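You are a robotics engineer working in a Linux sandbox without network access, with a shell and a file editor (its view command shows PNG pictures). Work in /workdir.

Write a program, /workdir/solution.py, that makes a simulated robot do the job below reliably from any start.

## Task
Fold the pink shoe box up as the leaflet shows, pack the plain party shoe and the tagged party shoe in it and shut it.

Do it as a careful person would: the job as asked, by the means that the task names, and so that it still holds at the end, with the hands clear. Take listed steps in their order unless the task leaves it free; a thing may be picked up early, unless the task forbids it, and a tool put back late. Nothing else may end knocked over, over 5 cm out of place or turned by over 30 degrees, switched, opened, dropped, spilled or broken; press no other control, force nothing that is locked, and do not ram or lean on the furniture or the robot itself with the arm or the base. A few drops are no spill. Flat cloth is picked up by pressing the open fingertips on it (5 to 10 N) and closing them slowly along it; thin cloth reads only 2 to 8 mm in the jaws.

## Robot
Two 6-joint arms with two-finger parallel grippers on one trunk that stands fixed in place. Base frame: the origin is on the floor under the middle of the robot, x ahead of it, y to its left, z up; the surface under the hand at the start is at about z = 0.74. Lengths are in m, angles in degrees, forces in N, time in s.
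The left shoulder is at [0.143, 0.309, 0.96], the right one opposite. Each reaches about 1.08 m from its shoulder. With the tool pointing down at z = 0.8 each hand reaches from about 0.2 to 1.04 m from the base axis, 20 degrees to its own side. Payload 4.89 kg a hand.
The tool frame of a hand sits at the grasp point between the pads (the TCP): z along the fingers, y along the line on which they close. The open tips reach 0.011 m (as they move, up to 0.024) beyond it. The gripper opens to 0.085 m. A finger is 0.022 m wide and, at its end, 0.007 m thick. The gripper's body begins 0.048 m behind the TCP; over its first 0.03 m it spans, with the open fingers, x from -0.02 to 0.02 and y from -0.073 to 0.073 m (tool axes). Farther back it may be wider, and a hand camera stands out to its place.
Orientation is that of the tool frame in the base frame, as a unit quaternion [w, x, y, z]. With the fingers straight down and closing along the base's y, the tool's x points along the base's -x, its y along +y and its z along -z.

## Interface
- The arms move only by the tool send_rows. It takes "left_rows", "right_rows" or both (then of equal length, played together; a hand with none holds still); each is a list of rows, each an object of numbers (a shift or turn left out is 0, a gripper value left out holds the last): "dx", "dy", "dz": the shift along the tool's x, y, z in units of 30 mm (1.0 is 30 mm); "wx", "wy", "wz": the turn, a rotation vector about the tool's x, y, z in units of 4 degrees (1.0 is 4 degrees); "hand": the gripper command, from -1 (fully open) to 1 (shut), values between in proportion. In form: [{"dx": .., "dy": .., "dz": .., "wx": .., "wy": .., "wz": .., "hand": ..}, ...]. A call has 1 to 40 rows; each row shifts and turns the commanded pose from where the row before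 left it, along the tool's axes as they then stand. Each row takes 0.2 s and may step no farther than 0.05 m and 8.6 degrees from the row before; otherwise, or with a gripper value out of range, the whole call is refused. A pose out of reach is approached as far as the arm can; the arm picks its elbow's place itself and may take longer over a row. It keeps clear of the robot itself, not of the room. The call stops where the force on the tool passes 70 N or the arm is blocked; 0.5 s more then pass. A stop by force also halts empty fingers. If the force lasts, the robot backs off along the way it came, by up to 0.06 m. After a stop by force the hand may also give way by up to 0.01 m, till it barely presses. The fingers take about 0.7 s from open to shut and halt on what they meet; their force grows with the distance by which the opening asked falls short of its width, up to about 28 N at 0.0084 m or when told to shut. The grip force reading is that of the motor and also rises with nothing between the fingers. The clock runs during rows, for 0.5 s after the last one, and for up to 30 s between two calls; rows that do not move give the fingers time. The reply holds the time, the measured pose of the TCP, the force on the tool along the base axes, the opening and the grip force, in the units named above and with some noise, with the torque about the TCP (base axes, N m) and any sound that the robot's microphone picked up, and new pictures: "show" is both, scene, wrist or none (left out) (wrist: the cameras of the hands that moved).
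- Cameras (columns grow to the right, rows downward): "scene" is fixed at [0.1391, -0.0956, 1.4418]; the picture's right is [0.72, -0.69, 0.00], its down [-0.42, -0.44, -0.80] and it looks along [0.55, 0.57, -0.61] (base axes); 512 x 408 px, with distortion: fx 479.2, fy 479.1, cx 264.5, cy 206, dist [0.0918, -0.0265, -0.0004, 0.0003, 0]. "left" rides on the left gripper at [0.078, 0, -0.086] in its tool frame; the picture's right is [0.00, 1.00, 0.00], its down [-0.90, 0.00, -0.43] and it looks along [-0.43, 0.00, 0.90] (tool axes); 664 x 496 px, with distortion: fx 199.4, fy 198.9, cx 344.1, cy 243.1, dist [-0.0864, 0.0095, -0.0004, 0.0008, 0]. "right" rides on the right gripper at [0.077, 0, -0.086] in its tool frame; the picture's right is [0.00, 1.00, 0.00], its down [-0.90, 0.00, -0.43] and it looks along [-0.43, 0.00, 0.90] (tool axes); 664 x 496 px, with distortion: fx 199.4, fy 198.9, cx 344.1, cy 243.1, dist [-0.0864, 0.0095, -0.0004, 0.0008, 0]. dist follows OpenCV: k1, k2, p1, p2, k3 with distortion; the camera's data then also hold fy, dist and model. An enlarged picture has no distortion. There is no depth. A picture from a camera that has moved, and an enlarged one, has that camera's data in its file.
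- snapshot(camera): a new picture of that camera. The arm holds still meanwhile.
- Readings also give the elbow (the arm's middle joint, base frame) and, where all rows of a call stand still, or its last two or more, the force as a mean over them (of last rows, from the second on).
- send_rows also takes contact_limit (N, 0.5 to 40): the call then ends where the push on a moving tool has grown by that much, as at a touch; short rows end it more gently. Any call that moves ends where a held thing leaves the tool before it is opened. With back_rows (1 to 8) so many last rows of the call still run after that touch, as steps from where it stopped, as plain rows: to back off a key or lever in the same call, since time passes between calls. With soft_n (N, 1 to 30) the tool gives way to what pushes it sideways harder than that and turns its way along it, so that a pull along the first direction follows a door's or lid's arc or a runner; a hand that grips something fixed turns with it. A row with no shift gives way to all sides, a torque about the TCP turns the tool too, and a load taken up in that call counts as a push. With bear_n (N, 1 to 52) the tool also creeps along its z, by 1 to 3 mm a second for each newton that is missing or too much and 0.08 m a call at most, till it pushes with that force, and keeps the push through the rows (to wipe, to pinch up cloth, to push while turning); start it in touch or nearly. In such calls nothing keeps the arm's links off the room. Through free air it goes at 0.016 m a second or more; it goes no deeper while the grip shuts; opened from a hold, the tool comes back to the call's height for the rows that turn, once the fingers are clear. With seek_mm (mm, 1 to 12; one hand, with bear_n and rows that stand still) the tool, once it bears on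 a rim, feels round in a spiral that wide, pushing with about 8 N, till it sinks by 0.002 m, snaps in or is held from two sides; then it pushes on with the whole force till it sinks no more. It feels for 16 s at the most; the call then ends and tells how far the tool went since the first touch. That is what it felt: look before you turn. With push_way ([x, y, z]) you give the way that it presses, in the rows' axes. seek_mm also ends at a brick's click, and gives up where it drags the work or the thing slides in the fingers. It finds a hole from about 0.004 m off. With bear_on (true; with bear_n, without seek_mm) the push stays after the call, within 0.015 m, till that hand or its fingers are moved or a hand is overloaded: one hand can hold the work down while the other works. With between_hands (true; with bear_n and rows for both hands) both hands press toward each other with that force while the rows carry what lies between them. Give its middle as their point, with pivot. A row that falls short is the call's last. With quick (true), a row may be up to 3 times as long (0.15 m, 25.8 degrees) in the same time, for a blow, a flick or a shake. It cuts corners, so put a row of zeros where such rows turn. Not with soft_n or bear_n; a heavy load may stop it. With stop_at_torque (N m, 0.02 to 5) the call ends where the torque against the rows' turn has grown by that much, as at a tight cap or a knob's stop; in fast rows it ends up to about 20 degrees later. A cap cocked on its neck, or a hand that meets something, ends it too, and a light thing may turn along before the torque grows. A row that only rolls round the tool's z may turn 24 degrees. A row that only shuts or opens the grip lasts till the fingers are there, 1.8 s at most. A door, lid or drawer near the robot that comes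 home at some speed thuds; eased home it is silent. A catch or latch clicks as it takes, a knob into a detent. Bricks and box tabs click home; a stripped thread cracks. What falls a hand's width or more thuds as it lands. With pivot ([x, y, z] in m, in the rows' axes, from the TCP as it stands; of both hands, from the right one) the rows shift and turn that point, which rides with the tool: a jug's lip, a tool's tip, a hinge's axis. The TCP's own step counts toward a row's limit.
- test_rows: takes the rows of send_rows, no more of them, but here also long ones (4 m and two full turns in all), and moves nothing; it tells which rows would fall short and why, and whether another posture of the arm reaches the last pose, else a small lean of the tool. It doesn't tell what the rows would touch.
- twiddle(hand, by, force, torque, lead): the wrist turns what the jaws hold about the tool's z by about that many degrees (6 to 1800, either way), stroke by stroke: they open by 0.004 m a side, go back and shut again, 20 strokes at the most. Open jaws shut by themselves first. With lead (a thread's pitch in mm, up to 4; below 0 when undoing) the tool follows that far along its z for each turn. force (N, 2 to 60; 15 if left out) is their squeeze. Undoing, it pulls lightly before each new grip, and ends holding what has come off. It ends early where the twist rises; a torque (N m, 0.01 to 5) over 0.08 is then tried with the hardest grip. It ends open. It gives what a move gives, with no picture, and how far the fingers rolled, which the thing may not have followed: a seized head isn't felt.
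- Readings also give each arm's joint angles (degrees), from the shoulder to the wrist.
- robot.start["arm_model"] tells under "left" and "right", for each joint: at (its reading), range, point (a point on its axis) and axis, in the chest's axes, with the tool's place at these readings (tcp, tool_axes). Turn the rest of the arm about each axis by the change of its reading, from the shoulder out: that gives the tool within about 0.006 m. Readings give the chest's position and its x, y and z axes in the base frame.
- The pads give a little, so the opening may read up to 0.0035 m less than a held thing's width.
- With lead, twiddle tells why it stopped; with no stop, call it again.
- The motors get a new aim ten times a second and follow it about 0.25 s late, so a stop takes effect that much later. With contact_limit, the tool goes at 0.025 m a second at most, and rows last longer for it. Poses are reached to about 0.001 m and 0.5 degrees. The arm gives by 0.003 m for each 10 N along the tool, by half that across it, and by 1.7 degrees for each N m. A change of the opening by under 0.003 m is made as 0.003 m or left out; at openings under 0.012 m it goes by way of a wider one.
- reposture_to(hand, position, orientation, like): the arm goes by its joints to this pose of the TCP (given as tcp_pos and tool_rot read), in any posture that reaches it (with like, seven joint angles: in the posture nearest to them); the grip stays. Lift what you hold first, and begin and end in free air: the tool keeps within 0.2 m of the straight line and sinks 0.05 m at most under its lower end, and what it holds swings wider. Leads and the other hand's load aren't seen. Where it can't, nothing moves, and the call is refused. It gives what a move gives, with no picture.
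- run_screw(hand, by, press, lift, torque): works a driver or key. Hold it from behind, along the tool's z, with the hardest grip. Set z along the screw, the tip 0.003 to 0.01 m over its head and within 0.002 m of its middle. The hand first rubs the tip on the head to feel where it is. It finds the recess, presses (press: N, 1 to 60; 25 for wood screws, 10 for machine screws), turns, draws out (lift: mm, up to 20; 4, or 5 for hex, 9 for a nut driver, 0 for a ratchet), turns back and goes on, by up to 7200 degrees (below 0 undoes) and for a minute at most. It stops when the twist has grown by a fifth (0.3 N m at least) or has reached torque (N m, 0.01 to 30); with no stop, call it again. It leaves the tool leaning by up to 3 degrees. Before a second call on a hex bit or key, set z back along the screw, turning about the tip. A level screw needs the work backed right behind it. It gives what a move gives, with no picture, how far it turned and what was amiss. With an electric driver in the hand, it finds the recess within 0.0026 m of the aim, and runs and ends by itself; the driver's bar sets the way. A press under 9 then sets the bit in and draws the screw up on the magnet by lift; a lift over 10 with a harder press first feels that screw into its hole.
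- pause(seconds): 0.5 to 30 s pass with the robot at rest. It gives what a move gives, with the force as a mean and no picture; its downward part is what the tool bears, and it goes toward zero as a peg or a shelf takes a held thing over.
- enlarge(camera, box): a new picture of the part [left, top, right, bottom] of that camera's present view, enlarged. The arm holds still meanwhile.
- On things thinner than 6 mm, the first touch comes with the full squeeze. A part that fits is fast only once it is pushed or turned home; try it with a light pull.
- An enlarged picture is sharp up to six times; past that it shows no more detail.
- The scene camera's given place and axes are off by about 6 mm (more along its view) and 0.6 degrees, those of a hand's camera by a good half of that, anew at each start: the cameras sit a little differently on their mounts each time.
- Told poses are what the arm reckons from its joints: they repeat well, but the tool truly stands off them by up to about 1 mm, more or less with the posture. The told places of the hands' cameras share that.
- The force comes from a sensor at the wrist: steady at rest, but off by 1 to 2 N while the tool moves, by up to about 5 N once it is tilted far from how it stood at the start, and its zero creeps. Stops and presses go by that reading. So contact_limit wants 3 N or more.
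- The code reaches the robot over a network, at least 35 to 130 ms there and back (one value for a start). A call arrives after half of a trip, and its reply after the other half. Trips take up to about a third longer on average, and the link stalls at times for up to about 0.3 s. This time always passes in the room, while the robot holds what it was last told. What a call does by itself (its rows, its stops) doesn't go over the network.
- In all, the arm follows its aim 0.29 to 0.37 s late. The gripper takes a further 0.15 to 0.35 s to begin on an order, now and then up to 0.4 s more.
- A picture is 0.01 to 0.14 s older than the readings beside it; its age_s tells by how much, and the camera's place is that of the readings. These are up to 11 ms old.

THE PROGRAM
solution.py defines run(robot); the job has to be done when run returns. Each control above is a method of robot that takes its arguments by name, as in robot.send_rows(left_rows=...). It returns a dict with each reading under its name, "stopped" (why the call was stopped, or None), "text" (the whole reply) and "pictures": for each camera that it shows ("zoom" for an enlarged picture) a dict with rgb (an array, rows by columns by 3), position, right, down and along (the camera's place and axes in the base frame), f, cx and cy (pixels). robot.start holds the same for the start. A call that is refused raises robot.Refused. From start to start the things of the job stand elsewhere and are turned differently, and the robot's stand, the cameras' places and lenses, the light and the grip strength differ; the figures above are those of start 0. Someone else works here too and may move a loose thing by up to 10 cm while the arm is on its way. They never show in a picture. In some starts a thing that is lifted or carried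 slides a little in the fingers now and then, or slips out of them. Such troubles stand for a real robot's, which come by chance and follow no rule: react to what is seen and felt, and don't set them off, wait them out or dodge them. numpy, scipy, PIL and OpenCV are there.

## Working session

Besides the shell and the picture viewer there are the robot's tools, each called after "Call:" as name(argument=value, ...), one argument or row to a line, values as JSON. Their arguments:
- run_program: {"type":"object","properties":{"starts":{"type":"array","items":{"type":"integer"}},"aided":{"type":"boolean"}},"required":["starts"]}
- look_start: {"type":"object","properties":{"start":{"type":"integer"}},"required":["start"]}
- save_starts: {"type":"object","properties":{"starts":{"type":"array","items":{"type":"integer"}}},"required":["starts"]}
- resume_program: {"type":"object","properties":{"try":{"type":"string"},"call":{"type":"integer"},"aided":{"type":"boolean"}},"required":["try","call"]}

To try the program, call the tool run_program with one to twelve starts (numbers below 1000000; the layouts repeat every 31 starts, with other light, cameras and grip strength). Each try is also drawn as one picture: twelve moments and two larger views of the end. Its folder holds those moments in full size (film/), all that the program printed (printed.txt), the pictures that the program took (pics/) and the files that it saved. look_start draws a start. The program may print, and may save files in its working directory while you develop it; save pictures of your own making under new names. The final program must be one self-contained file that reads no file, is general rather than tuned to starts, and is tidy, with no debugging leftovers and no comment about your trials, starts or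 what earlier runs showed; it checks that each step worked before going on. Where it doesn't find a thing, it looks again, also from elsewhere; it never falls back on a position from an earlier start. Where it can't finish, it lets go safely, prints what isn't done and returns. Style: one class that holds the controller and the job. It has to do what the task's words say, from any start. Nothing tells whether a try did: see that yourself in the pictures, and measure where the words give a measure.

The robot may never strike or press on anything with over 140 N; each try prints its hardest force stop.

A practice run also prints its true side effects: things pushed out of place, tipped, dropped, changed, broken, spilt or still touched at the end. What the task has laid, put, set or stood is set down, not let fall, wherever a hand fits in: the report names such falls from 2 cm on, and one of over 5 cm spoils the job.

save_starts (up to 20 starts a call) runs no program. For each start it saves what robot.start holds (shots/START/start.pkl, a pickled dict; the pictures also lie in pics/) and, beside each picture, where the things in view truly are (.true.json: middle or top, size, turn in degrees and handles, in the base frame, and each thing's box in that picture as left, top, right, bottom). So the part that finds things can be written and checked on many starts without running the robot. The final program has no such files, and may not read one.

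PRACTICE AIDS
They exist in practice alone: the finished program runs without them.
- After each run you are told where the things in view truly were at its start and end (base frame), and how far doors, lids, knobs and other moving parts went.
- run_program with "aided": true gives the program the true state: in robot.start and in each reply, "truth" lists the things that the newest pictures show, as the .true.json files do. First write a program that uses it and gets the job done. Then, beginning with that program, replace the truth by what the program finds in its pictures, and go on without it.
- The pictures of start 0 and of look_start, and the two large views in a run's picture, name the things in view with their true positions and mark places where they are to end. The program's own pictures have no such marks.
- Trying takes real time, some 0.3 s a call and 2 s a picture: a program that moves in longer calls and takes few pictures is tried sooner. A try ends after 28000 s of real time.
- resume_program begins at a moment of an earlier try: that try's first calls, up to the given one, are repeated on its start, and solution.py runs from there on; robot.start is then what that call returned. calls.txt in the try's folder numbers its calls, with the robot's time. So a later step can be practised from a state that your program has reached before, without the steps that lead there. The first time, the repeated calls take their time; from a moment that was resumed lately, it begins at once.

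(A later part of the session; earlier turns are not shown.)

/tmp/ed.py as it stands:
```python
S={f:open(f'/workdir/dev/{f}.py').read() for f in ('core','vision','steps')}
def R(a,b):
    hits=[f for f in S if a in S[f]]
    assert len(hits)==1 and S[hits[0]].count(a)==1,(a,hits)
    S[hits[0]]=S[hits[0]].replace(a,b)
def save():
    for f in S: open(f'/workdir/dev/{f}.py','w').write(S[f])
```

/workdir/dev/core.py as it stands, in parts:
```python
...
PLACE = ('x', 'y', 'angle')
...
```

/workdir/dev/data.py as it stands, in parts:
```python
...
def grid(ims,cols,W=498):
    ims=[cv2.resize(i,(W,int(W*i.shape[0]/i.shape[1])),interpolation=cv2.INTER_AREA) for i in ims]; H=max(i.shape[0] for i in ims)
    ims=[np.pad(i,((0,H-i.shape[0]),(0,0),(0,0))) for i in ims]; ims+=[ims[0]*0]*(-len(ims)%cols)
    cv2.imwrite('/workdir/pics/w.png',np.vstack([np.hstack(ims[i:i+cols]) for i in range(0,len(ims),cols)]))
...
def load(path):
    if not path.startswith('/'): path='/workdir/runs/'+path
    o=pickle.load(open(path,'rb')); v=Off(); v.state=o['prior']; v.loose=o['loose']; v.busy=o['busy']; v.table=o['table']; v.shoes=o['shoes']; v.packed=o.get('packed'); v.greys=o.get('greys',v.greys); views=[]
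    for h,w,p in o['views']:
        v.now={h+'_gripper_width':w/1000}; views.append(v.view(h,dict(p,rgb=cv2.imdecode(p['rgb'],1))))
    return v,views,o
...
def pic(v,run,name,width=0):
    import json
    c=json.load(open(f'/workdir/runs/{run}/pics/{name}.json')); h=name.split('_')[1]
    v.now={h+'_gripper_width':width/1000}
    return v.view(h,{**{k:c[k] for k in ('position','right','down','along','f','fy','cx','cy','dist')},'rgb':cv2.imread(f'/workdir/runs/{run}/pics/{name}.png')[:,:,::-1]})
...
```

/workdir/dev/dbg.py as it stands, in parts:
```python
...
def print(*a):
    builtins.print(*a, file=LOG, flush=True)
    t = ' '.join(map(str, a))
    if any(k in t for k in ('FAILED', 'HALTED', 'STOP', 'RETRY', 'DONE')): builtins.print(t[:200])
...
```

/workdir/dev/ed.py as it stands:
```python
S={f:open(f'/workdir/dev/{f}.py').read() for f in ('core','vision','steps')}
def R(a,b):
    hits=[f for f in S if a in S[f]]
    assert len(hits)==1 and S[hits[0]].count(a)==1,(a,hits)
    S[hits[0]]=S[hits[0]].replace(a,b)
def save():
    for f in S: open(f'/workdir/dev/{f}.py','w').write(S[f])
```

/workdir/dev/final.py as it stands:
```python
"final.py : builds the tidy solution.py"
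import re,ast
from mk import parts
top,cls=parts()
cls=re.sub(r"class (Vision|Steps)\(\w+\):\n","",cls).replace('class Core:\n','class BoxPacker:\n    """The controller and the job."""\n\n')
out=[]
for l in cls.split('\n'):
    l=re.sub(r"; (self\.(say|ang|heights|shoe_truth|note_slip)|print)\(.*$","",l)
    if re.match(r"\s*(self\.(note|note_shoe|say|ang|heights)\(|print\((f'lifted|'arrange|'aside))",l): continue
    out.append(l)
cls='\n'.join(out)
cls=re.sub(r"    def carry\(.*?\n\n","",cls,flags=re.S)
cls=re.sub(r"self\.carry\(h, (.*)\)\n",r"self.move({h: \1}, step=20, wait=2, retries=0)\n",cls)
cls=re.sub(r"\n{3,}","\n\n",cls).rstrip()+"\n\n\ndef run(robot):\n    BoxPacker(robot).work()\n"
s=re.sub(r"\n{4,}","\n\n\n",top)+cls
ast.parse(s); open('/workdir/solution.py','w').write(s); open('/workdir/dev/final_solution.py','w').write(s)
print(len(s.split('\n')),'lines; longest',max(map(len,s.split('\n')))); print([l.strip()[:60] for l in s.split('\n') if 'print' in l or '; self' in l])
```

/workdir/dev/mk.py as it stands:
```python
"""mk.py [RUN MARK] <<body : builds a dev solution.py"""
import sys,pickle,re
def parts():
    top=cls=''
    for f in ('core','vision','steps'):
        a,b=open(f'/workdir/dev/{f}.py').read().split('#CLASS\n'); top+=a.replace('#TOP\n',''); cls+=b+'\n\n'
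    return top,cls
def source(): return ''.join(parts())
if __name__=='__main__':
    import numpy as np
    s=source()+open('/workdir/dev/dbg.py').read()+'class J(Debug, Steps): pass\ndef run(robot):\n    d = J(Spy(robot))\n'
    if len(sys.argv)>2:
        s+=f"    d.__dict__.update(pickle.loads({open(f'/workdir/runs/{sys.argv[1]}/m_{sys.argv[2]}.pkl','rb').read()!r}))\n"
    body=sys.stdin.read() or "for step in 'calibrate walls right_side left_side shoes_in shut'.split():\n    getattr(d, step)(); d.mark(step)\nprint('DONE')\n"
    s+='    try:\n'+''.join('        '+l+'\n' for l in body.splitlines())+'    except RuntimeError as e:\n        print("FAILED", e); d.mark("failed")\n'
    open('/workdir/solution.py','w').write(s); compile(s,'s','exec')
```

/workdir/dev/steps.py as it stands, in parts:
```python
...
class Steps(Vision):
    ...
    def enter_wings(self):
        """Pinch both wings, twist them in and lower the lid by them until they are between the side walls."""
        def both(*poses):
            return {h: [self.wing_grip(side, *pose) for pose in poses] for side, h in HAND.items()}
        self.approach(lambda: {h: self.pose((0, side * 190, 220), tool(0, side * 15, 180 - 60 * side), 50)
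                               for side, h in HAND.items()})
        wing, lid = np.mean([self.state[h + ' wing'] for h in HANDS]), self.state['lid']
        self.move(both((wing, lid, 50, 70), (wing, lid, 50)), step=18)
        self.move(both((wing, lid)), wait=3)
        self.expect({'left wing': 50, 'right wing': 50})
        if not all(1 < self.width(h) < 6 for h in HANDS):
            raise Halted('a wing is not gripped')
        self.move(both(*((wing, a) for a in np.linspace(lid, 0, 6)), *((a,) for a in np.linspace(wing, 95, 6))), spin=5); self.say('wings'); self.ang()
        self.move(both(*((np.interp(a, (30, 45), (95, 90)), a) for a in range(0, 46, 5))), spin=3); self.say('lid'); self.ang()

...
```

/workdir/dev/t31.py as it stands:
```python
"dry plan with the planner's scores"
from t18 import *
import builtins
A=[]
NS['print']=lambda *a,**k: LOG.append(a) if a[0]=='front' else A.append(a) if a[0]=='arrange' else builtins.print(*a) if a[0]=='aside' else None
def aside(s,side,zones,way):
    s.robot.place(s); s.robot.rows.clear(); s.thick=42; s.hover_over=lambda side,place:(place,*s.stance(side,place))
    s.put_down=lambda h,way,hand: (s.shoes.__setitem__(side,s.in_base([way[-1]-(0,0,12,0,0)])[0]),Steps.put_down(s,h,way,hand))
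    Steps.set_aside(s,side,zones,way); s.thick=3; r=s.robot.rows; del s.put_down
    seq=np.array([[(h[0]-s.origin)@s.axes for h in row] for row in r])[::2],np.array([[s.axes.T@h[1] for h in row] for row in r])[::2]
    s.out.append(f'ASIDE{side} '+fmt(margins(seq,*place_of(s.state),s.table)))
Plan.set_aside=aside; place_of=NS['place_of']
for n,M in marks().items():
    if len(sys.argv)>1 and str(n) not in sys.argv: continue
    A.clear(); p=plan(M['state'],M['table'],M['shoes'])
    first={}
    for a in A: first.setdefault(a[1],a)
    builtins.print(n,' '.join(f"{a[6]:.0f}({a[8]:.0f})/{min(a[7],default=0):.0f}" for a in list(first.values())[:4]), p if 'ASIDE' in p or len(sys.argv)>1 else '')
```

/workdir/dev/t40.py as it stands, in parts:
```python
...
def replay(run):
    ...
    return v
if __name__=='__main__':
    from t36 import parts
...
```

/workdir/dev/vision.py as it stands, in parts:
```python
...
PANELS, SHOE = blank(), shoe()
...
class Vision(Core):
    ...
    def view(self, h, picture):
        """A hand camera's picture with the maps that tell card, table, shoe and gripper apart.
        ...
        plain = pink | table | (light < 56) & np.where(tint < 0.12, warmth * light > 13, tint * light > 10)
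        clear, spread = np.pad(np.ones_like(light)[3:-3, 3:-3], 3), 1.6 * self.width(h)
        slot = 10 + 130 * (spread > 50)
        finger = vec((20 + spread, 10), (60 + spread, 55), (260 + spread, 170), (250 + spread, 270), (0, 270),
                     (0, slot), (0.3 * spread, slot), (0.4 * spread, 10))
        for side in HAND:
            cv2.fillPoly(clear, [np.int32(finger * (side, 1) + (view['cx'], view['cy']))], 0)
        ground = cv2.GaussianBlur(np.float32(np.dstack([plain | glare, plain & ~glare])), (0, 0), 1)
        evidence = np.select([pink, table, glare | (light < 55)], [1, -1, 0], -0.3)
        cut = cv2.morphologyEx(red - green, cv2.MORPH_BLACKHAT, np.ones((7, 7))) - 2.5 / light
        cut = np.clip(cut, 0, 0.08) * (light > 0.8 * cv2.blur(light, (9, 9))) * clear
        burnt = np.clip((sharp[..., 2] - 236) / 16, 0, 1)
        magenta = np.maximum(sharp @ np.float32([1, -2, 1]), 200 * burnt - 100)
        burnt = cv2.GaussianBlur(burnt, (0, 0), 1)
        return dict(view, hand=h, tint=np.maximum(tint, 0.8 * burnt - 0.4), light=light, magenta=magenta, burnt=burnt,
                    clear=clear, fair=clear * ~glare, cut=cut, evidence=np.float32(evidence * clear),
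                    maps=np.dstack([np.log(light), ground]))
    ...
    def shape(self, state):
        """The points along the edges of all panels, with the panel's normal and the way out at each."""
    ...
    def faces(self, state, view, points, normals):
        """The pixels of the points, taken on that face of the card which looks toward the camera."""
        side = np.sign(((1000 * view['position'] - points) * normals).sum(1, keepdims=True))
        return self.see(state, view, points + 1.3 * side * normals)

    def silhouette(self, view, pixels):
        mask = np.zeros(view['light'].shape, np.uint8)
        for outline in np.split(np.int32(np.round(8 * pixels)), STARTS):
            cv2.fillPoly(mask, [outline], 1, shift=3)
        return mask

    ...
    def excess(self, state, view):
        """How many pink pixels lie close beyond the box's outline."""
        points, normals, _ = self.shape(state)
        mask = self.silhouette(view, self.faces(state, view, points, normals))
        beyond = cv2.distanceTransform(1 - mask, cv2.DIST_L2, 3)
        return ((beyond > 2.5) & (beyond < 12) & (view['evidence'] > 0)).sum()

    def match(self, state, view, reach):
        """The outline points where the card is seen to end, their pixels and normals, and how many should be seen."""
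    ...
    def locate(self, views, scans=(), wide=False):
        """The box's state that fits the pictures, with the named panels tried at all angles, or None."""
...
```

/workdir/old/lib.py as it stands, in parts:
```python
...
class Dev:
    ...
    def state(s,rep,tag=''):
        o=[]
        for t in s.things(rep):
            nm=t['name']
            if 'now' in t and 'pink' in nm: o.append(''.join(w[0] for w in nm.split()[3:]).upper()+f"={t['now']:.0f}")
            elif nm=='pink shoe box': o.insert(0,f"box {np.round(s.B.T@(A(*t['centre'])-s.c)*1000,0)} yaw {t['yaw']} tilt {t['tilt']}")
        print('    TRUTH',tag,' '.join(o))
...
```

```bash
cd /workdir/dev; cat > t54.py <<'EOF'
"the final check, offline"
from t40 import *
SQ={k:90 for k in PANELS if k!='base' and 'wing' not in k}; SQ.update({'left wing':88,'right wing':88})
FL={'lid':90,'tuck':90,'left wing':88,'right wing':88}
def show(v,st,w,k=3):
    P,N,_=v.shape(st); px=v.faces(st,w,P,N); mask=v.silhouette(w,px); b=cv2.distanceTransform(1-mask,cv2.DIST_L2,3)
    im=np.ascontiguousarray(w['rgb'][:,:,::-1]).copy(); im[(b>2.5)&(b<12)&(w['evidence']>0)]=(0,255,0); im[(b>0)&(b<1.5)]=(255,255,0)
    c=np.int32((px.min(0)+px.max(0))/2); im=np.pad(im,((200,200),(200,200),(0,0)))[c[1]+90:c[1]+310,c[0]+40:c[0]+360]
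    return cv2.resize(im,None,fx=k,fy=k,interpolation=cv2.INTER_NEAREST)
if __name__=='__main__':
    run='122_start434'; v=replay(run); v.state.update(SQ,x=666,y=239,angle=-23); v.loose=set(FL); ims=[]
    for a,b in (('419_left','420_right'),('429_left','430_right'),('440_left','441_right')):
        v.state.update(FL); views=[pic(v,run,n) for n in (a,b)]; st=v.locate(views,tuple(FL)); print({k:round(v.got[k],1) for k in (*PLACE,*FL)},v.counts.tolist(),[v.excess({**v.got,**FL},w) for w in views])
        if a<'43': ims+=[show(v,{**v.got,**FL},w) for w in views]
    for p in ('119_start55/b_338.pkl','119_start124/b_326.pkl'):
        v,views,o=load(p); ims+=[show(v,{**o['state'],**FL},w) for w in views]
    grid(ims,2,640)
EOF
python3 t54.py
```

```text
1 1.66 [741.9 731.7 740.   22.4   0. ]
-1 1.28 [647.1 183.  740.   20.8   0. ]
{'x': np.float64(665.0), 'y': np.float64(238.6), 'angle': np.float64(-22.4), 'lid': np.float64(100.2), 'tuck': np.float64(84.4), 'left wing': np.float64(88.0), 'right wing': np.float64(88.0)} [[253, 288], [278, 350]] [np.int64(53), np.int64(368)]
{'x': np.float64(665.0), 'y': np.float64(239.1), 'angle': np.float64(-22.5), 'lid': np.float64(87.4), 'tuck': np.float64(81.9), 'left wing': np.float64(88.4), 'right wing': np.float64(88.5)} [[287, 356], [302, 387]] [np.int64(114), np.int64(368)]
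{'x': np.float64(665.1), 'y': np.float64(238.8), 'angle': np.float64(-22.5), 'lid': np.float64(87.4), 'tuck': np.float64(82.0), 'left wing': np.float64(88.3), 'right wing': np.float64(88.5)} [[293, 363], [289, 368]] [np.int64(125), np.int64(372)]
```

View /workdir/pics/w.png

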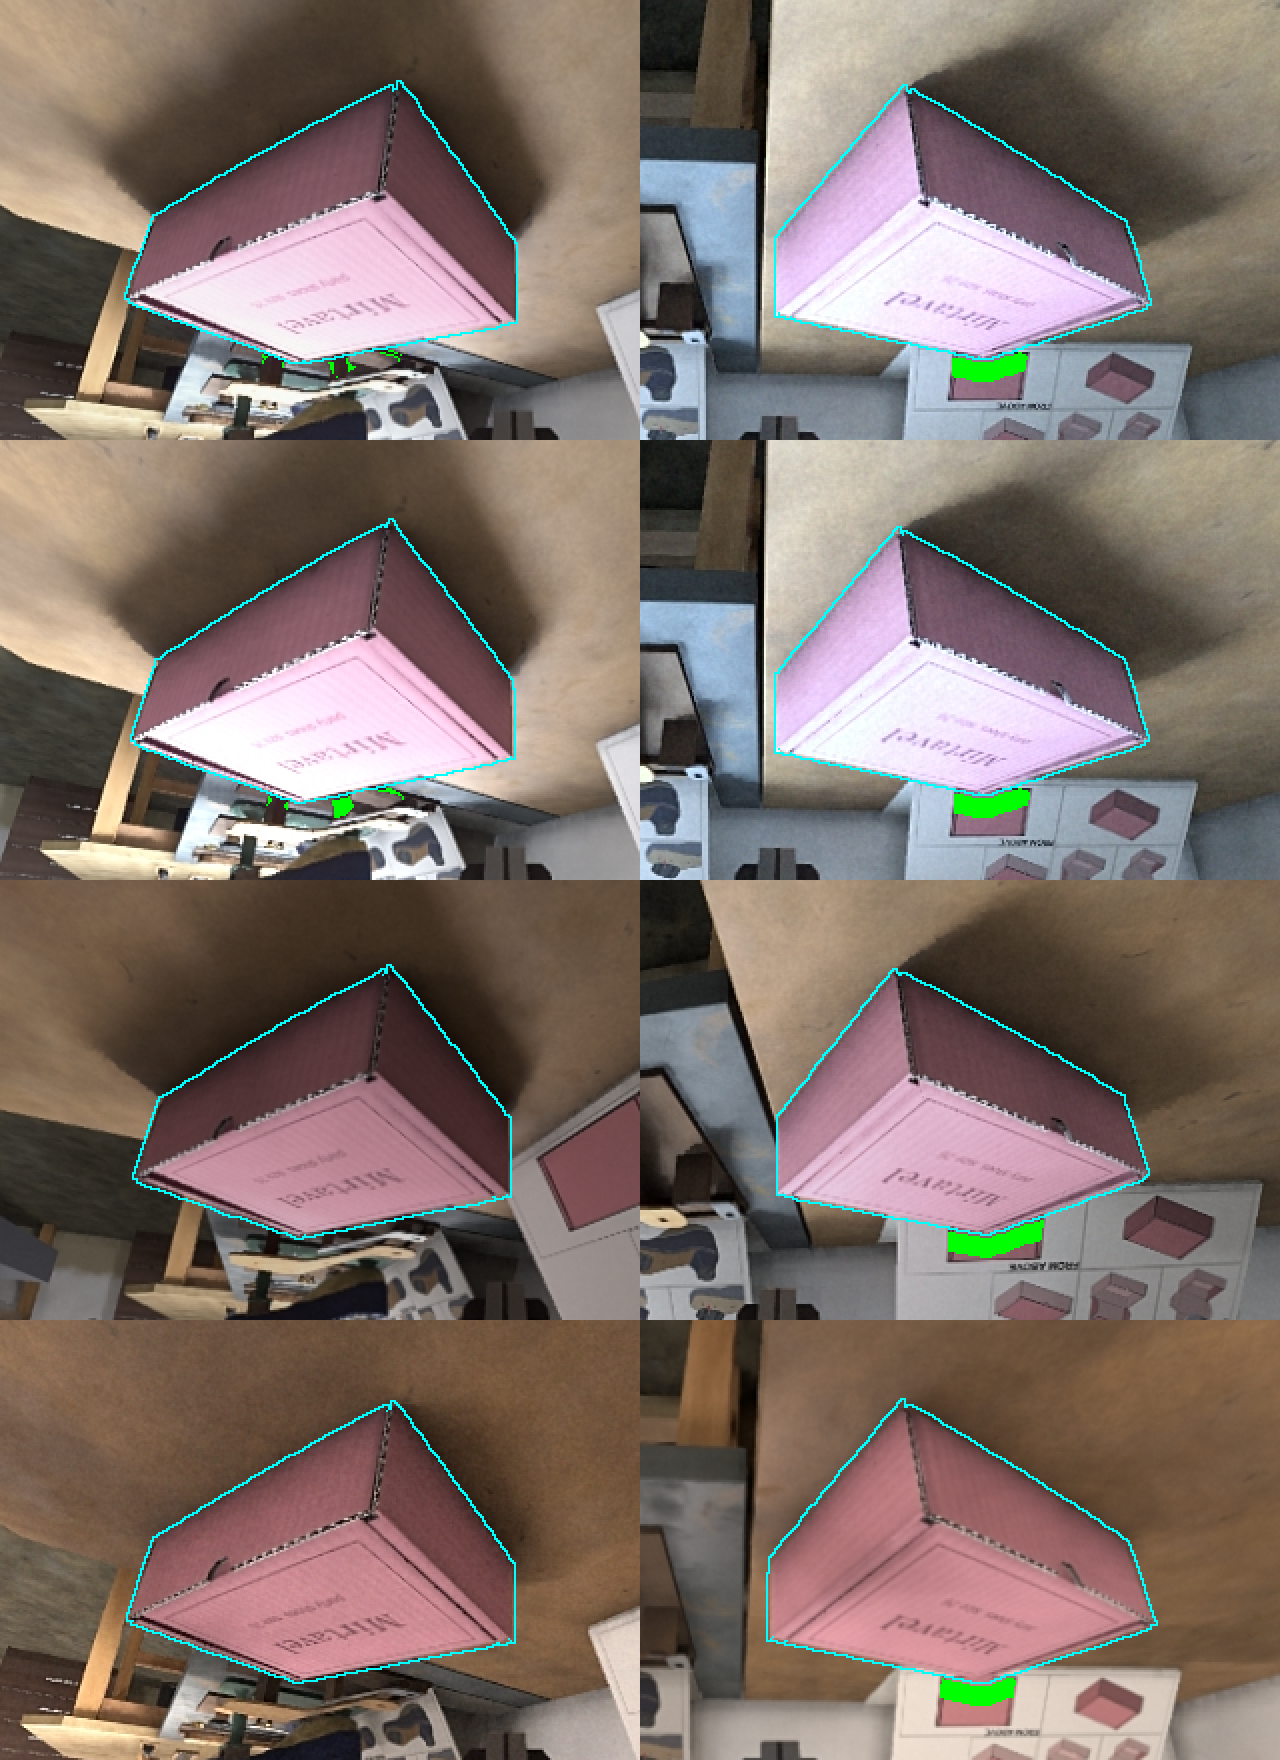

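```bash
cd /workdir/dev; cat > /tmp/e.py <<'EOF'
from ed import *
R('''        """How many pink pixels lie close beyond the box's outline."""
        points, normals, _ = self.shape(state)
        mask = self.silhouette(view, self.faces(state, view, points, normals))
        beyond = cv2.distanceTransform(1 - mask, cv2.DIST_L2, 3)
        return ((beyond > 2.5) & (beyond < 12) & (view['evidence'] > 0)).sum()
''','''        """How many pink pixels lie close beyond the outline of the box's front half, where an open lid would show."""
        points, normals, _ = self.shape(state)
        pixels = self.faces(state, view, points, normals)
        beyond = cv2.distanceTransform(1 - self.silhouette(view, pixels), cv2.DIST_L2, 3)
        spots = np.argwhere((beyond > 2.5) & (beyond < 12) & (view['evidence'] > 0))[:, None, ::-1]
        nearest = points[np.linalg.norm(spots - pixels, axis=-1).argmin(1)]
        return ((nearest - self.origin) @ self.axes @ U < 0).sum()
''')
save()
EOF
PYTHONPATH=.:$PYTHONPATH python3 /tmp/e.py
cat > /tmp/a.py <<'EOF'
from t54 import *
import re
run='122_start434'; v=replay(run); v.state.update(SQ,x=666,y=239,angle=-23); v.loose=set(FL)
for a,b in (('419_left','420_right'),('429_left','430_right'),('440_left','441_right')):
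    v.state.update(FL); views=[pic(v,run,n) for n in (a,b)]; v.locate(views,tuple(FL)); v.state=v.got; print([v.excess({**v.got,**FL},w) for w in views])
for f in sorted(glob.glob('/workdir/runs/1[01]*/log.txt')):
    L=open(f).read().split('\n')
    for i,l in enumerate(L):
        if l.startswith('excess'):
            n=[re.match(r'\[(\d+)\] look',x) for x in L[:i]]; n=[m for m in n if m][-1].group(1)
            v,views,o=load(f[:-7]+f'b_{int(n):03d}.pkl'); v.state=o['state']
            print(f.split('/')[3],l[7:].replace('np.int64',''),[int(v.excess({**v.state,**FL},w)) for w in views],{k:round(o['truth'].get(k,-1)) for k in ('lid','tuck')},end=' | ')
EOF
PYTHONPATH=.:$PYTHONPATH python3 /tmp/a.py
```

```text
[np.int64(0), np.int64(0)]
[np.int64(0), np.int64(0)]
[np.int64(0), np.int64(0)]
101_start20 [(5), (443)] [0, 387] {'lid': -1, 'tuck': -1} | 102_start15 [(0), (0)] [0, 0] {'lid': -1, 'tuck': -1} | 102_start17 [(0), (0)] [0, 0] {'lid': 90, 'tuck': -1} | 105_start0 [(0), (355)] [0, 0] {'lid': -1, 'tuck': -1} | 106_start19 [(0), (0)] [0, 0] {'lid': -1, 'tuck': -1} | 107_start40 [(0), (0)] [0, 0] {'lid': -1, 'tuck': -1} | 107_start50 [(0), (0)] [0, 0] {'lid': -1, 'tuck': -1} | 107_start93 [(0), (360)] [0, 0] {'lid': -1, 'tuck': -1} | 110_start25 [(0), (0)] [0, 0] {'lid': -1, 'tuck': -1} | 110_start27 [(0), (0)] [0, 0] {'lid': -1, 'tuck': -1} | 115_start28 [(2), (521)] [0, 436] {'lid': -1, 'tuck': -1} | 119_start100 [(0), (0)] [0, 0] {'lid': -1, 'tuck': -1} | 119_start102 [(0), (0)] [0, 0] {'lid': -1, 'tuck': -1} | 119_start110 [(0), (0)] [0, 0] {'lid': -1, 'tuck': -1} | 119_start114 [(0), (0)] [0, 0] {'lid': -1, 'tuck': -1} | 119_start124 [(0), (370)] [0, 0] {'lid': -1, 'tuck': -1} | 119_start131 [(0), (0)] [0, 0] {'lid': -1, 'tuck': -1} | 119_start140 [(0), (0)]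 [0, 0] {'lid': -1, 'tuck': -1} | 119_start55 [(0), (474)] [0, 0] {'lid': -1, 'tuck': -1} | 119_start61 [(4), (132)] [0, 0] {'lid': 91, 'tuck': -1} | 119_start82 [(0), (436)] [0, 419] {'lid': -1, 'tuck': -1} | 
```

```bash
cd /workdir/dev; time python3 t31.py 0 20 24 28 5 2>&1 | cut -c1-900; python3 final.py; cd ..; awk 'length>120' solution.py | head; python3 -m pyflakes solution.py 2>/dev/null; wc -l solution.py; diff dev/solution_v20.py solution.py; cp solution.py dev/solution_v21.py; for f in core vision steps; do cp dev/$f.py dev/${f}_v21.py; done
```

```text
0 -69(0)/30 -53(0)/32 -40(0)/35 -54(0)/32 fr(549,476,2;172) | ba(504,455,-23;127) bench=2| ri(600,443,-18;223) links=13| le(564,320,2;187) | lshoe15/0 rm102 mv90/-4 | rshoe40/0 rm32 mv0/0 | sh(627,251,-25;250) links=15
5 -0(0)/38 -1(0)/37 -0(0)/85 -0(0)/37 fr(692,69,-65;164) | ba(638,21,-42;160) arms=-21| ri(638,21,-42;160) bench=-4| le(590,-21,-22;156) | lshoe40/0 rm140 mv53/-17 | rshoe15/0 rm37 mv0/0 | sh(584,-18,-22;150) 
aside [579.9 189.1 740.    5.6   0. ] [748.7 121.6 740.    0.8   0. ] 0.0
20 -79(0)/36 -144(0)/-7 -35(0)/85 -47(0)/35 fr(372,427,23;148)R arms=9 links=-36| ba(408,436,-15;184) nearL=6| ASIDE-1 leafR=42 links=38| ri(546,274,-25;320) bench=5| le(546,274,-3;320) | lshoe15/0 rm163 mv87/-7 | rshoe30/0 rm33 mv0/0 | sh(600,208,-29;373) links=5
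24 -78(0)/36 -80(0)/30 -45(0)/33 -52(0)/35 fr(374,472,11;148) nearL=-66 links=3| ba(410,436,-14;184) nearL=2 links=8| ri(401,265,3;175) nearL=-82 bench=9| le(473,268,-6;247) nearL=-33| lshoe15/0 rm97 mv165/-4 | rshoe40/0 rm26 mv45/4 links=-7| sh(599,202,-30;373) links=6
28 -74(0)/35 -64(0)/29 -33(0)/36 -45(0)/36 fr(397,391,-3;176) nearL=-58| ba(406,367,-25;185) nearL=3 bench=6| ri(544,361,-17;323) | le(544,253,-3;321) | lshoe15/0 rm137 mv93/-10 | rshoe25/0 rm36 mv0/0 | sh(595,151,-33;370) 
1413 lines; longest 120
["print('The box is folded, packed and shut.')", 'print(f\'Stopped: {error}. Not done: {", ".join(name for _, n']
1412 solution.py
437c437
<         """How many pink pixels lie close beyond the box's outline."""
---
>         """How many pink pixels lie close beyond the outline of the box's front half, where an open lid would show."""
439,441c439,443
<         mask = self.silhouette(view, self.faces(state, view, points, normals))
<         beyond = cv2.distanceTransform(1 - mask, cv2.DIST_L2, 3)
<         return ((beyond > 2.5) & (beyond < 12) & (view['evidence'] > 0)).sum()
---
>         pixels = self.faces(state, view, points, normals)
>         beyond = cv2.distanceTransform(1 - self.silhouette(view, pixels), cv2.DIST_L2, 3)
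>         spots = np.argwhere((beyond > 2.5) & (beyond < 12) & (view['evidence'] > 0))[:, None, ::-1]
>         nearest = points[np.linalg.norm(spots - pixels, axis=-1).argmin(1)]
>         return ((nearest - self.origin) @ self.axes @ U < 0).sum()
759,761c761,766
<     def on_front(self, lean=0.0):
<         """The tip's place and the tool's axes for the left hand on the front wall; over shoes it takes only the rim."""
<         tilt = turn(V, np.clip(self.state['front'], 75, 90) - 90 + lean)
---
>     def on_front(self, least=86):
>         """The tip's place and the tool's axes for the left hand on the front wall, stood up to an angle at least.
> 
>         Over shoes it takes only the rim.
>         """
>         tilt = turn(V, max(min(self.state['front'], 90), least) - 90)
764,765c769,770
<     def pinch_front(self, lean=0.0):
<         """Pinch the front wall with the left hand, and so lean it in by an angle."""
---
>     def pinch_front(self, least=86):
>         """Pinch the front wall with the left hand, and so stand it up to an angle at least."""
767c772,773
<             (seen, _), (tip, axes), gap = self.on_front(), self.on_front(lean), 35 + lean
---
>             (seen, _), (tip, axes) = self.on_front(70), self.on_front(least)
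>             gap = 35 + np.clip(least - min(self.state['front'], 90), 0, 35)
785,786c791,792
<         lean = 106 - min(self.state['front'], 90) if near and 'front' in self.loose else 0
<         self.pinch_front(lean)
---
>         least = 106 if near and 'front' in self.loose else 86
>         self.pinch_front(least)
788c794
<         for *place, lean in np.linspace([*place_of(self.state), lean], [*goal, 0], 9):
---
>         for *place, least in np.linspace([*place_of(self.state), least], [*goal, 86], 9):
790c796
<             tip, axes = self.on_front(lean)
---
>             tip, axes = self.on_front(least)
888c894
<         under = tool(4, -51, 120)
---
>         under, steep = tool(4, -51, 120), tool(4, -38, 120)
891a898,900
>         self.arrange((630, 10, -45), [FLAPS, EARS_OUT, LID, TUCK],
>                      [(-1, (285, -140, 150), 4, -51), (-1, (285, -57, 40), 4, -51), (-1, (87, -30, 51), 45, -30),
>                       (1, (-15, -20, 100), -20, 28), (1, (-69, 35, 32), 0, 0)], depth=180)
898,899c907,910
<             self.move({'right': [self.pose((285, -115, 80), under), self.pose((285, -57, 40), under)]}, step=20)
<             self.move({'left': roll[::-1]}, step=8)
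---
>             try:
>                 self.move({'right': [self.pose((285, -108, 80), steep), self.pose((285, -57, 40), under)]}, step=20)
>             finally:
>                 self.move({'left': roll[::-1]}, step=8)
1364,1366d1374
<         self.arrange((630, 10, -45), [FLAPS, EARS_OUT, LID, TUCK],
<                      [(-1, (285, -140, 150), 4, -51), (-1, (285, -57, 40), 4, -51), (-1, (87, -30, 51), 45, -30),
<                       (1, (-15, -20, 100), -20, 28), (1, (-69, 35, 32), 0, 0)], depth=180)
1380a1389
>         """Fold the tuck flap, which pushes the box back by some 25 mm, and close the lid."""
1383c1392
<                       (-1, (-105, -150, 130), -45, -10), (-1, (105, -10, 60), 8, -10)], left=430, right=155)
---
>                       (-1, (-95, -150, 130), -45, -10), (-1, (145, -10, 60), 8, -10)], left=430, right=155, depth=368)
real	0m5.454s
user	0m5.484s
sys	0m0.139s
```

Call:
run_program(
  starts=[457,458,459,460,461,462,463,464,465,466,467,485],
)

```text
start 457: the program ran to its end; ended at 874 s after 402 calls; force stops 0; side effects: none; picture: runs/125_start457/film.png
truly, at the start (base frame, m): pink shoe box middle [0.607, -0.049, 0.741], turned -131.0 degrees; plain party shoe middle [0.951, -0.077, 0.76], turned -49.0 degrees; pink shoe box inside top [0.61, -0.051, 0.743], turned -131.0 degrees; tagged party shoe middle [0.625, -0.38, 0.76], turned -27.0 degrees; pink shoe box right back ear middle [0.593, -0.216, 0.741], turned to 0.0 degrees (shut 90.0, open 0.0); pink shoe box right lid wing middle [0.68, -0.272, 0.741], turned to 0.0 degrees (shut 90.0, open 0.0); pink shoe box right inner wall middle [0.47, -0.206, 0.741], turned to 0.0 degrees (shut 90.0, open 0.0); pink shoe box right wall top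 middle [0.492, -0.18, 0.741], turned to 0.0 degrees (shut 90.0, open 0.0); pink shoe box right outer wall middle [0.515, -0.154, 0.741], turned to 0.0 degrees (shut 90.0, open 0.0); pink shoe box left front ear middle [0.622, 0.119, 0.741], turned to -0.0 degrees (shut 90.0, open 0.0); pink shoe box left inner wall middle [0.745, 0.109, 0.741], turned to 0.0 degrees (shut 90.0, open 0.0); pink shoe box left wall top middle [0.722, 0.083, 0.741], turned to 0.0 degrees (shut 90.0, open 0.0); pink shoe box left outer wall middle [0.699, 0.057, 0.741], turned to 0.0 degrees (shut 90.0, open 0.0); pink shoe box back wall middle [0.683, -0.115, 0.741], turned to -0.0 degrees (shut 90.0, open 0.0); pink shoe box lid middle [0.758, -0.18, 0.741], turned to -0.0 degrees (shut 90.0, open 0.0); pink shoe box right front ear middle [0.443, -0.086, 0.741], turned to -0.0 degrees (shut 90.0, open 0.0)
truly, at the end (base frame, m): pink shoe box middle [0.62, -0.043, 0.741], turned -113.0 degrees; pink shoe box right wall top middle [0.579, -0.14, 0.805], turned to 86.7 degrees (shut 90.0, open 0.0); pink shoe box left wall top middle [0.662, 0.054, 0.805], turned to 87.4 degrees (shut 90.0, open 0.0); pink shoe box right lid wing middle [0.581, -0.132, 0.78], turned to 88.6 degrees (shut 90.0, open 0.0); pink shoe box left lid wing middle [0.658, 0.048, 0.78], turned to 87.9 degrees (shut 90.0, open 0.0); pink shoe box right outer wall middle [0.577, -0.143, 0.773], turned to 89.6 degrees (shut 90.0, open 0.0); pink shoe box right inner wall middle [0.58, -0.136, 0.774], turned to 93.1 degrees (shut 90.0, open 0.0); pink shoe box left outer wall middle [0.663, 0.057, 0.773], turned to 89.6 degrees (shut 90.0, open 0.0); pink shoe box left inner wall middle [0.66, 0.051, 0.774],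 turned to 93.0 degrees (shut 90.0, open 0.0); pink shoe box lid middle [0.62, -0.043, 0.803], turned to 89.7 degrees (shut 90.0, open 0.0); pink shoe box tuck flap middle [0.559, -0.017, 0.774], turned to 89.9 degrees (shut 90.0, open 0.0); pink shoe box front wall middle [0.556, -0.015, 0.773], turned to 89.2 degrees (shut 90.0, open 0.0); pink shoe box back wall middle [0.683, -0.07, 0.773], turned to 91.1 degrees (shut 90.0, open 0.0)
truly, parts that move: pink shoe box right back ear turns from 90 (shut) to 0 (open) degrees: 0 at the start, -67.9 to 154.2 on the way, 89.6 at the end; pink shoe box right lid wing turns from 90 (shut) to 0 (open) degrees: 0 at the start, -0.5 to 94.6 on the way, 88.6 at the end; pink shoe box right inner wall turns from 90 (shut) to 0 (open) degrees: 0 at the start, -0.1 to 128.3 on the way, 93.1 at the end; pink shoe box right wall top turns from 90 (shut) to 0 (open) degrees: 0 at the start, -0.1 to 91 on the way, 86.7 at the end; pink shoe box right outer wall turns from 90 (shut) to 0 (open) degrees: 0 at the start, 0 to 90.6 on the way, 89.6 at the end; pink shoe box left front ear turns from 90 (shut) to 0 (open) degrees: -0 at the start, -51.9 to 158.5 on the way, 89.6 at the end; pink shoe box left inner wall turns from 90 (shut) to 0 (open) degrees: 0 at the start, 0 to 133.8 on the way, 93 at the end; pink shoe box left wall top turns from 90 (shut) to 0 (open) degrees: 0 at the start, -1 to 91.7 on the way, 87.4 at the end
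The box is folded, packed and shut.

start 458: the program ran to its end; ended at 803 s after 356 calls; force stops 0; side effects: none; picture: runs/125_start458/film.png
truly, at the start (base frame, m): pink shoe box middle [0.374, 0.472, 0.741], turned -79.0 degrees; plain party shoe middle [0.635, 0.69, 0.76], turned -22.0 degrees; pink shoe box inside top [0.378, 0.473, 0.743], turned -79.0 degrees; tagged party shoe middle [0.616, 0.164, 0.76], turned -41.0 degrees; steel shank middle [0.665, -0.027, 0.779], turned 180.0 degrees; leather sole middle [0.625, -0.105, 0.782], turned 180.0 degrees; sole rest middle [0.625, -0.08, 0.77], turned -180.0 degrees; pink shoe box back wall middle [0.473, 0.492, 0.741], turned to -0.0 degrees (shut 90.0, open 0.0); pink shoe box lid middle [0.57, 0.512, 0.741], turned to -0.0 degrees (shut 90.0, open 0.0); pink shoe box right back ear middle [0.498, 0.358, 0.741], turned to 0.0 degrees (shut 90.0, open 0.0); unsoled court shoe middle [0.625, -0.229, 0.83], turned -180.0 degrees; pink shoe box left back ear middle [0.445, 0.625, 0.741], turned to 0.0 degrees (shut 90.0, open 0.0); pink shoe box right lid wing middle [0.595, 0.394, 0.741], turned to 0.0 degrees (shut 90.0, open 0.0); pink shoe box right outer wall middle [0.402, 0.335, 0.741], turned to 0.0 degrees (shut 90.0, open 0.0); pink shoe box left lid wing middle [0.548, 0.63, 0.741], turned to 0.0 degrees (shut 90.0, open 0.0); pink shoe box left outer wall middle [0.346, 0.61, 0.741], turned to 0.0 degrees (shut 90.0, open 0.0)
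truly, at the end (base frame, m): pink shoe box middle [0.618, 0.191, 0.741], turned -120.0 degrees; plain party shoe middle [0.648, 0.176, 0.763], turned -112.0 degrees; pink shoe box inside top [0.621, 0.189, 0.743], turned -120.0 degrees; tagged party shoe middle [0.586, 0.214, 0.763], turned 58.0 degrees; pink shoe box right lid wing middle [0.583, 0.093, 0.859], turned to 78.3 degrees (shut 90.0, open 0.0); pink shoe box tuck flap middle [0.607, 0.197, 0.939], turned to 43.5 degrees (shut 90.0, open 0.0); pink shoe box left lid wing middle [0.684, 0.27, 0.859], turned to 78.1 degrees (shut 90.0, open 0.0); pink shoe box right wall top middle [0.565, 0.099, 0.805], turned to 85.1 degrees (shut 90.0, open 0.0); pink shoe box lid middle [0.653, 0.171, 0.866], turned to 22.5 degrees (shut 90.0, open 0.0); pink shoe box left wall top middle [0.67, 0.282, 0.805], turned to 87.6 degrees (shut 90.0, open 0.0); leaflet middle [0.835, 0.366, 0.873], turned -92.0 degrees; pink shoe box right outer wall middle [0.564, 0.097, 0.773], turned to 89.6 degrees (shut 90.0, open 0.0); pink shoe box right inner wall middle [0.567, 0.103, 0.774], turned to 94.2 degrees (shut 90.0, open 0.0); pink shoe box left front ear middle [0.637, 0.301, 0.772], turned to 89.6 degrees (shut 90.0, open 0.0); pink shoe box left outer wall middle [0.672, 0.285, 0.773], turned to 89.5 degrees (shut 90.0, open 0.0); pink shoe box left inner wall middle [0.668, 0.279, 0.774], turned to 91.7 degrees (shut 90.0, open 0.0)
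truly, parts that move: pink shoe box back wall turns from 90 (shut) to 0 (open) degrees: -0 at the start, -0.2 to 159.3 on the way, 91.2 at the end; pink shoe box lid turns from 90 (shut) to 0 (open) degrees: -0 at the start, -5.6 to 44.6 on the way, 22.5 at the end; pink shoe box right back ear turns from 90 (shut) to 0 (open) degrees: 0 at the start, -69.1 to 153.6 on the way, 89.6 at the end; pink shoe box left back ear turns from 90 (shut) to 0 (open) degrees: 0 at the start, -69.1 to 157.3 on the way, 89.6 at the end; pink shoe box right lid wing turns from 90 (shut) to 0 (open) degrees: 0 at the start, -1.2 to 94 on the way, 78.3 at the end; pink shoe box right outer wall turns from 90 (shut) to 0 (open) degrees: 0 at the start, -0.1 to 90.7 on the way, 89.6 at the end; pink shoe box left lid wing turns from 90 (shut) to 0 (open) degrees: 0 at the start, -0.3 to 94.5 on the way, 78.1 at the end; pink shoe box left outer wall turns from 90 (shut) to 0 (open) degrees: 0 at the start, 0 to 90.6 on the way, 89.5 at the end
The box is folded, packed and shut.

start 459: the program ran to its end; ended at 736 s after 316 calls; force stops 0; side effects: none; picture: runs/125_start459/film.png
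truly, at the start (base frame, m): pink shoe box middle [0.64, 0.016, 0.741], turned -122.0 degrees; plain party shoe middle [0.904, 0.117, 0.76], turned -75.0 degrees; pink shoe box inside top [0.643, 0.013, 0.743], turned -122.0 degrees; tagged party shoe middle [0.595, -0.338, 0.76], turned -53.0 degrees; pink shoe box right lid wing middle [0.745, -0.194, 0.741], turned to 0.0 degrees (shut 90.0, open 0.0); pink shoe box right back ear middle [0.651, -0.153, 0.741], turned to 0.0 degrees (shut 90.0, open 0.0); pink shoe box left front ear middle [0.629, 0.184, 0.741], turned to -0.0 degrees (shut 90.0, open 0.0); pink shoe box left outer wall middle [0.715, 0.134, 0.741], turned to 0.0 degrees (shut 90.0, open 0.0); pink shoe box left wall top middle [0.733, 0.163, 0.741], turned to 0.0 degrees (shut 90.0, open 0.0); pink shoe box right inner wall middle [0.528, -0.161, 0.741], turned to 0.0 degrees (shut 90.0, open 0.0); pink shoe box left inner wall middle [0.752, 0.192, 0.741], turned to 0.0 degrees (shut 90.0, open 0.0); pink shoe box right wall top middle [0.546, -0.132, 0.741], turned to 0.0 degrees (shut 90.0, open 0.0); leaflet middle [0.942, -0.327, 0.873], turned -135.0 degrees; pink shoe box right outer wall middle [0.565, -0.103, 0.741], turned to 0.0 degrees (shut 90.0, open 0.0); pink shoe box front wall middle [0.555, 0.069, 0.741], turned to 0.0 degrees (shut 90.0, open 0.0); pink shoe box left back ear middle [0.796, 0.077, 0.741], turned to 0.0 degrees (shut 90.0, open 0.0)
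truly, at the end (base frame, m): pink shoe box right wall top middle [0.57, -0.122, 0.805], turned to 86.1 degrees (shut 90.0, open 0.0); pink shoe box left wall top middle [0.649, 0.073, 0.805], turned to 86.5 degrees (shut 90.0, open 0.0); pink shoe box right lid wing middle [0.572, -0.114, 0.779], turned to 88.0 degrees (shut 90.0, open 0.0); pink shoe box left lid wing middle [0.645, 0.067, 0.779], turned to 87.9 degrees (shut 90.0, open 0.0); pink shoe box right outer wall middle [0.568, -0.125, 0.773], turned to 89.6 degrees (shut 90.0, open 0.0); pink shoe box right inner wall middle [0.571, -0.119, 0.774], turned to 94.2 degrees (shut 90.0, open 0.0); pink shoe box left outer wall middle [0.65, 0.076, 0.773], turned to 89.6 degrees (shut 90.0, open 0.0); pink shoe box left inner wall middle [0.648, 0.07, 0.774], turned to 93.9 degrees (shut 90.0, open 0.0); pink shoe box lid middle [0.61, -0.024, 0.803], turned to 90.4 degrees (shut 90.0, open 0.0); pink shoe box tuck flap middle [0.548, 0.001, 0.773], turned to 89.3 degrees (shut 90.0, open 0.0); pink shoe box front wall middle [0.545, 0.002, 0.773], turned to 89.2 degrees (shut 90.0, open 0.0); pink shoe box back wall middle [0.673, -0.05, 0.773], turned to 91.2 degrees (shut 90.0, open 0.0); steel shank middle [0.486, -0.524, 0.779], turned 135.0 degrees
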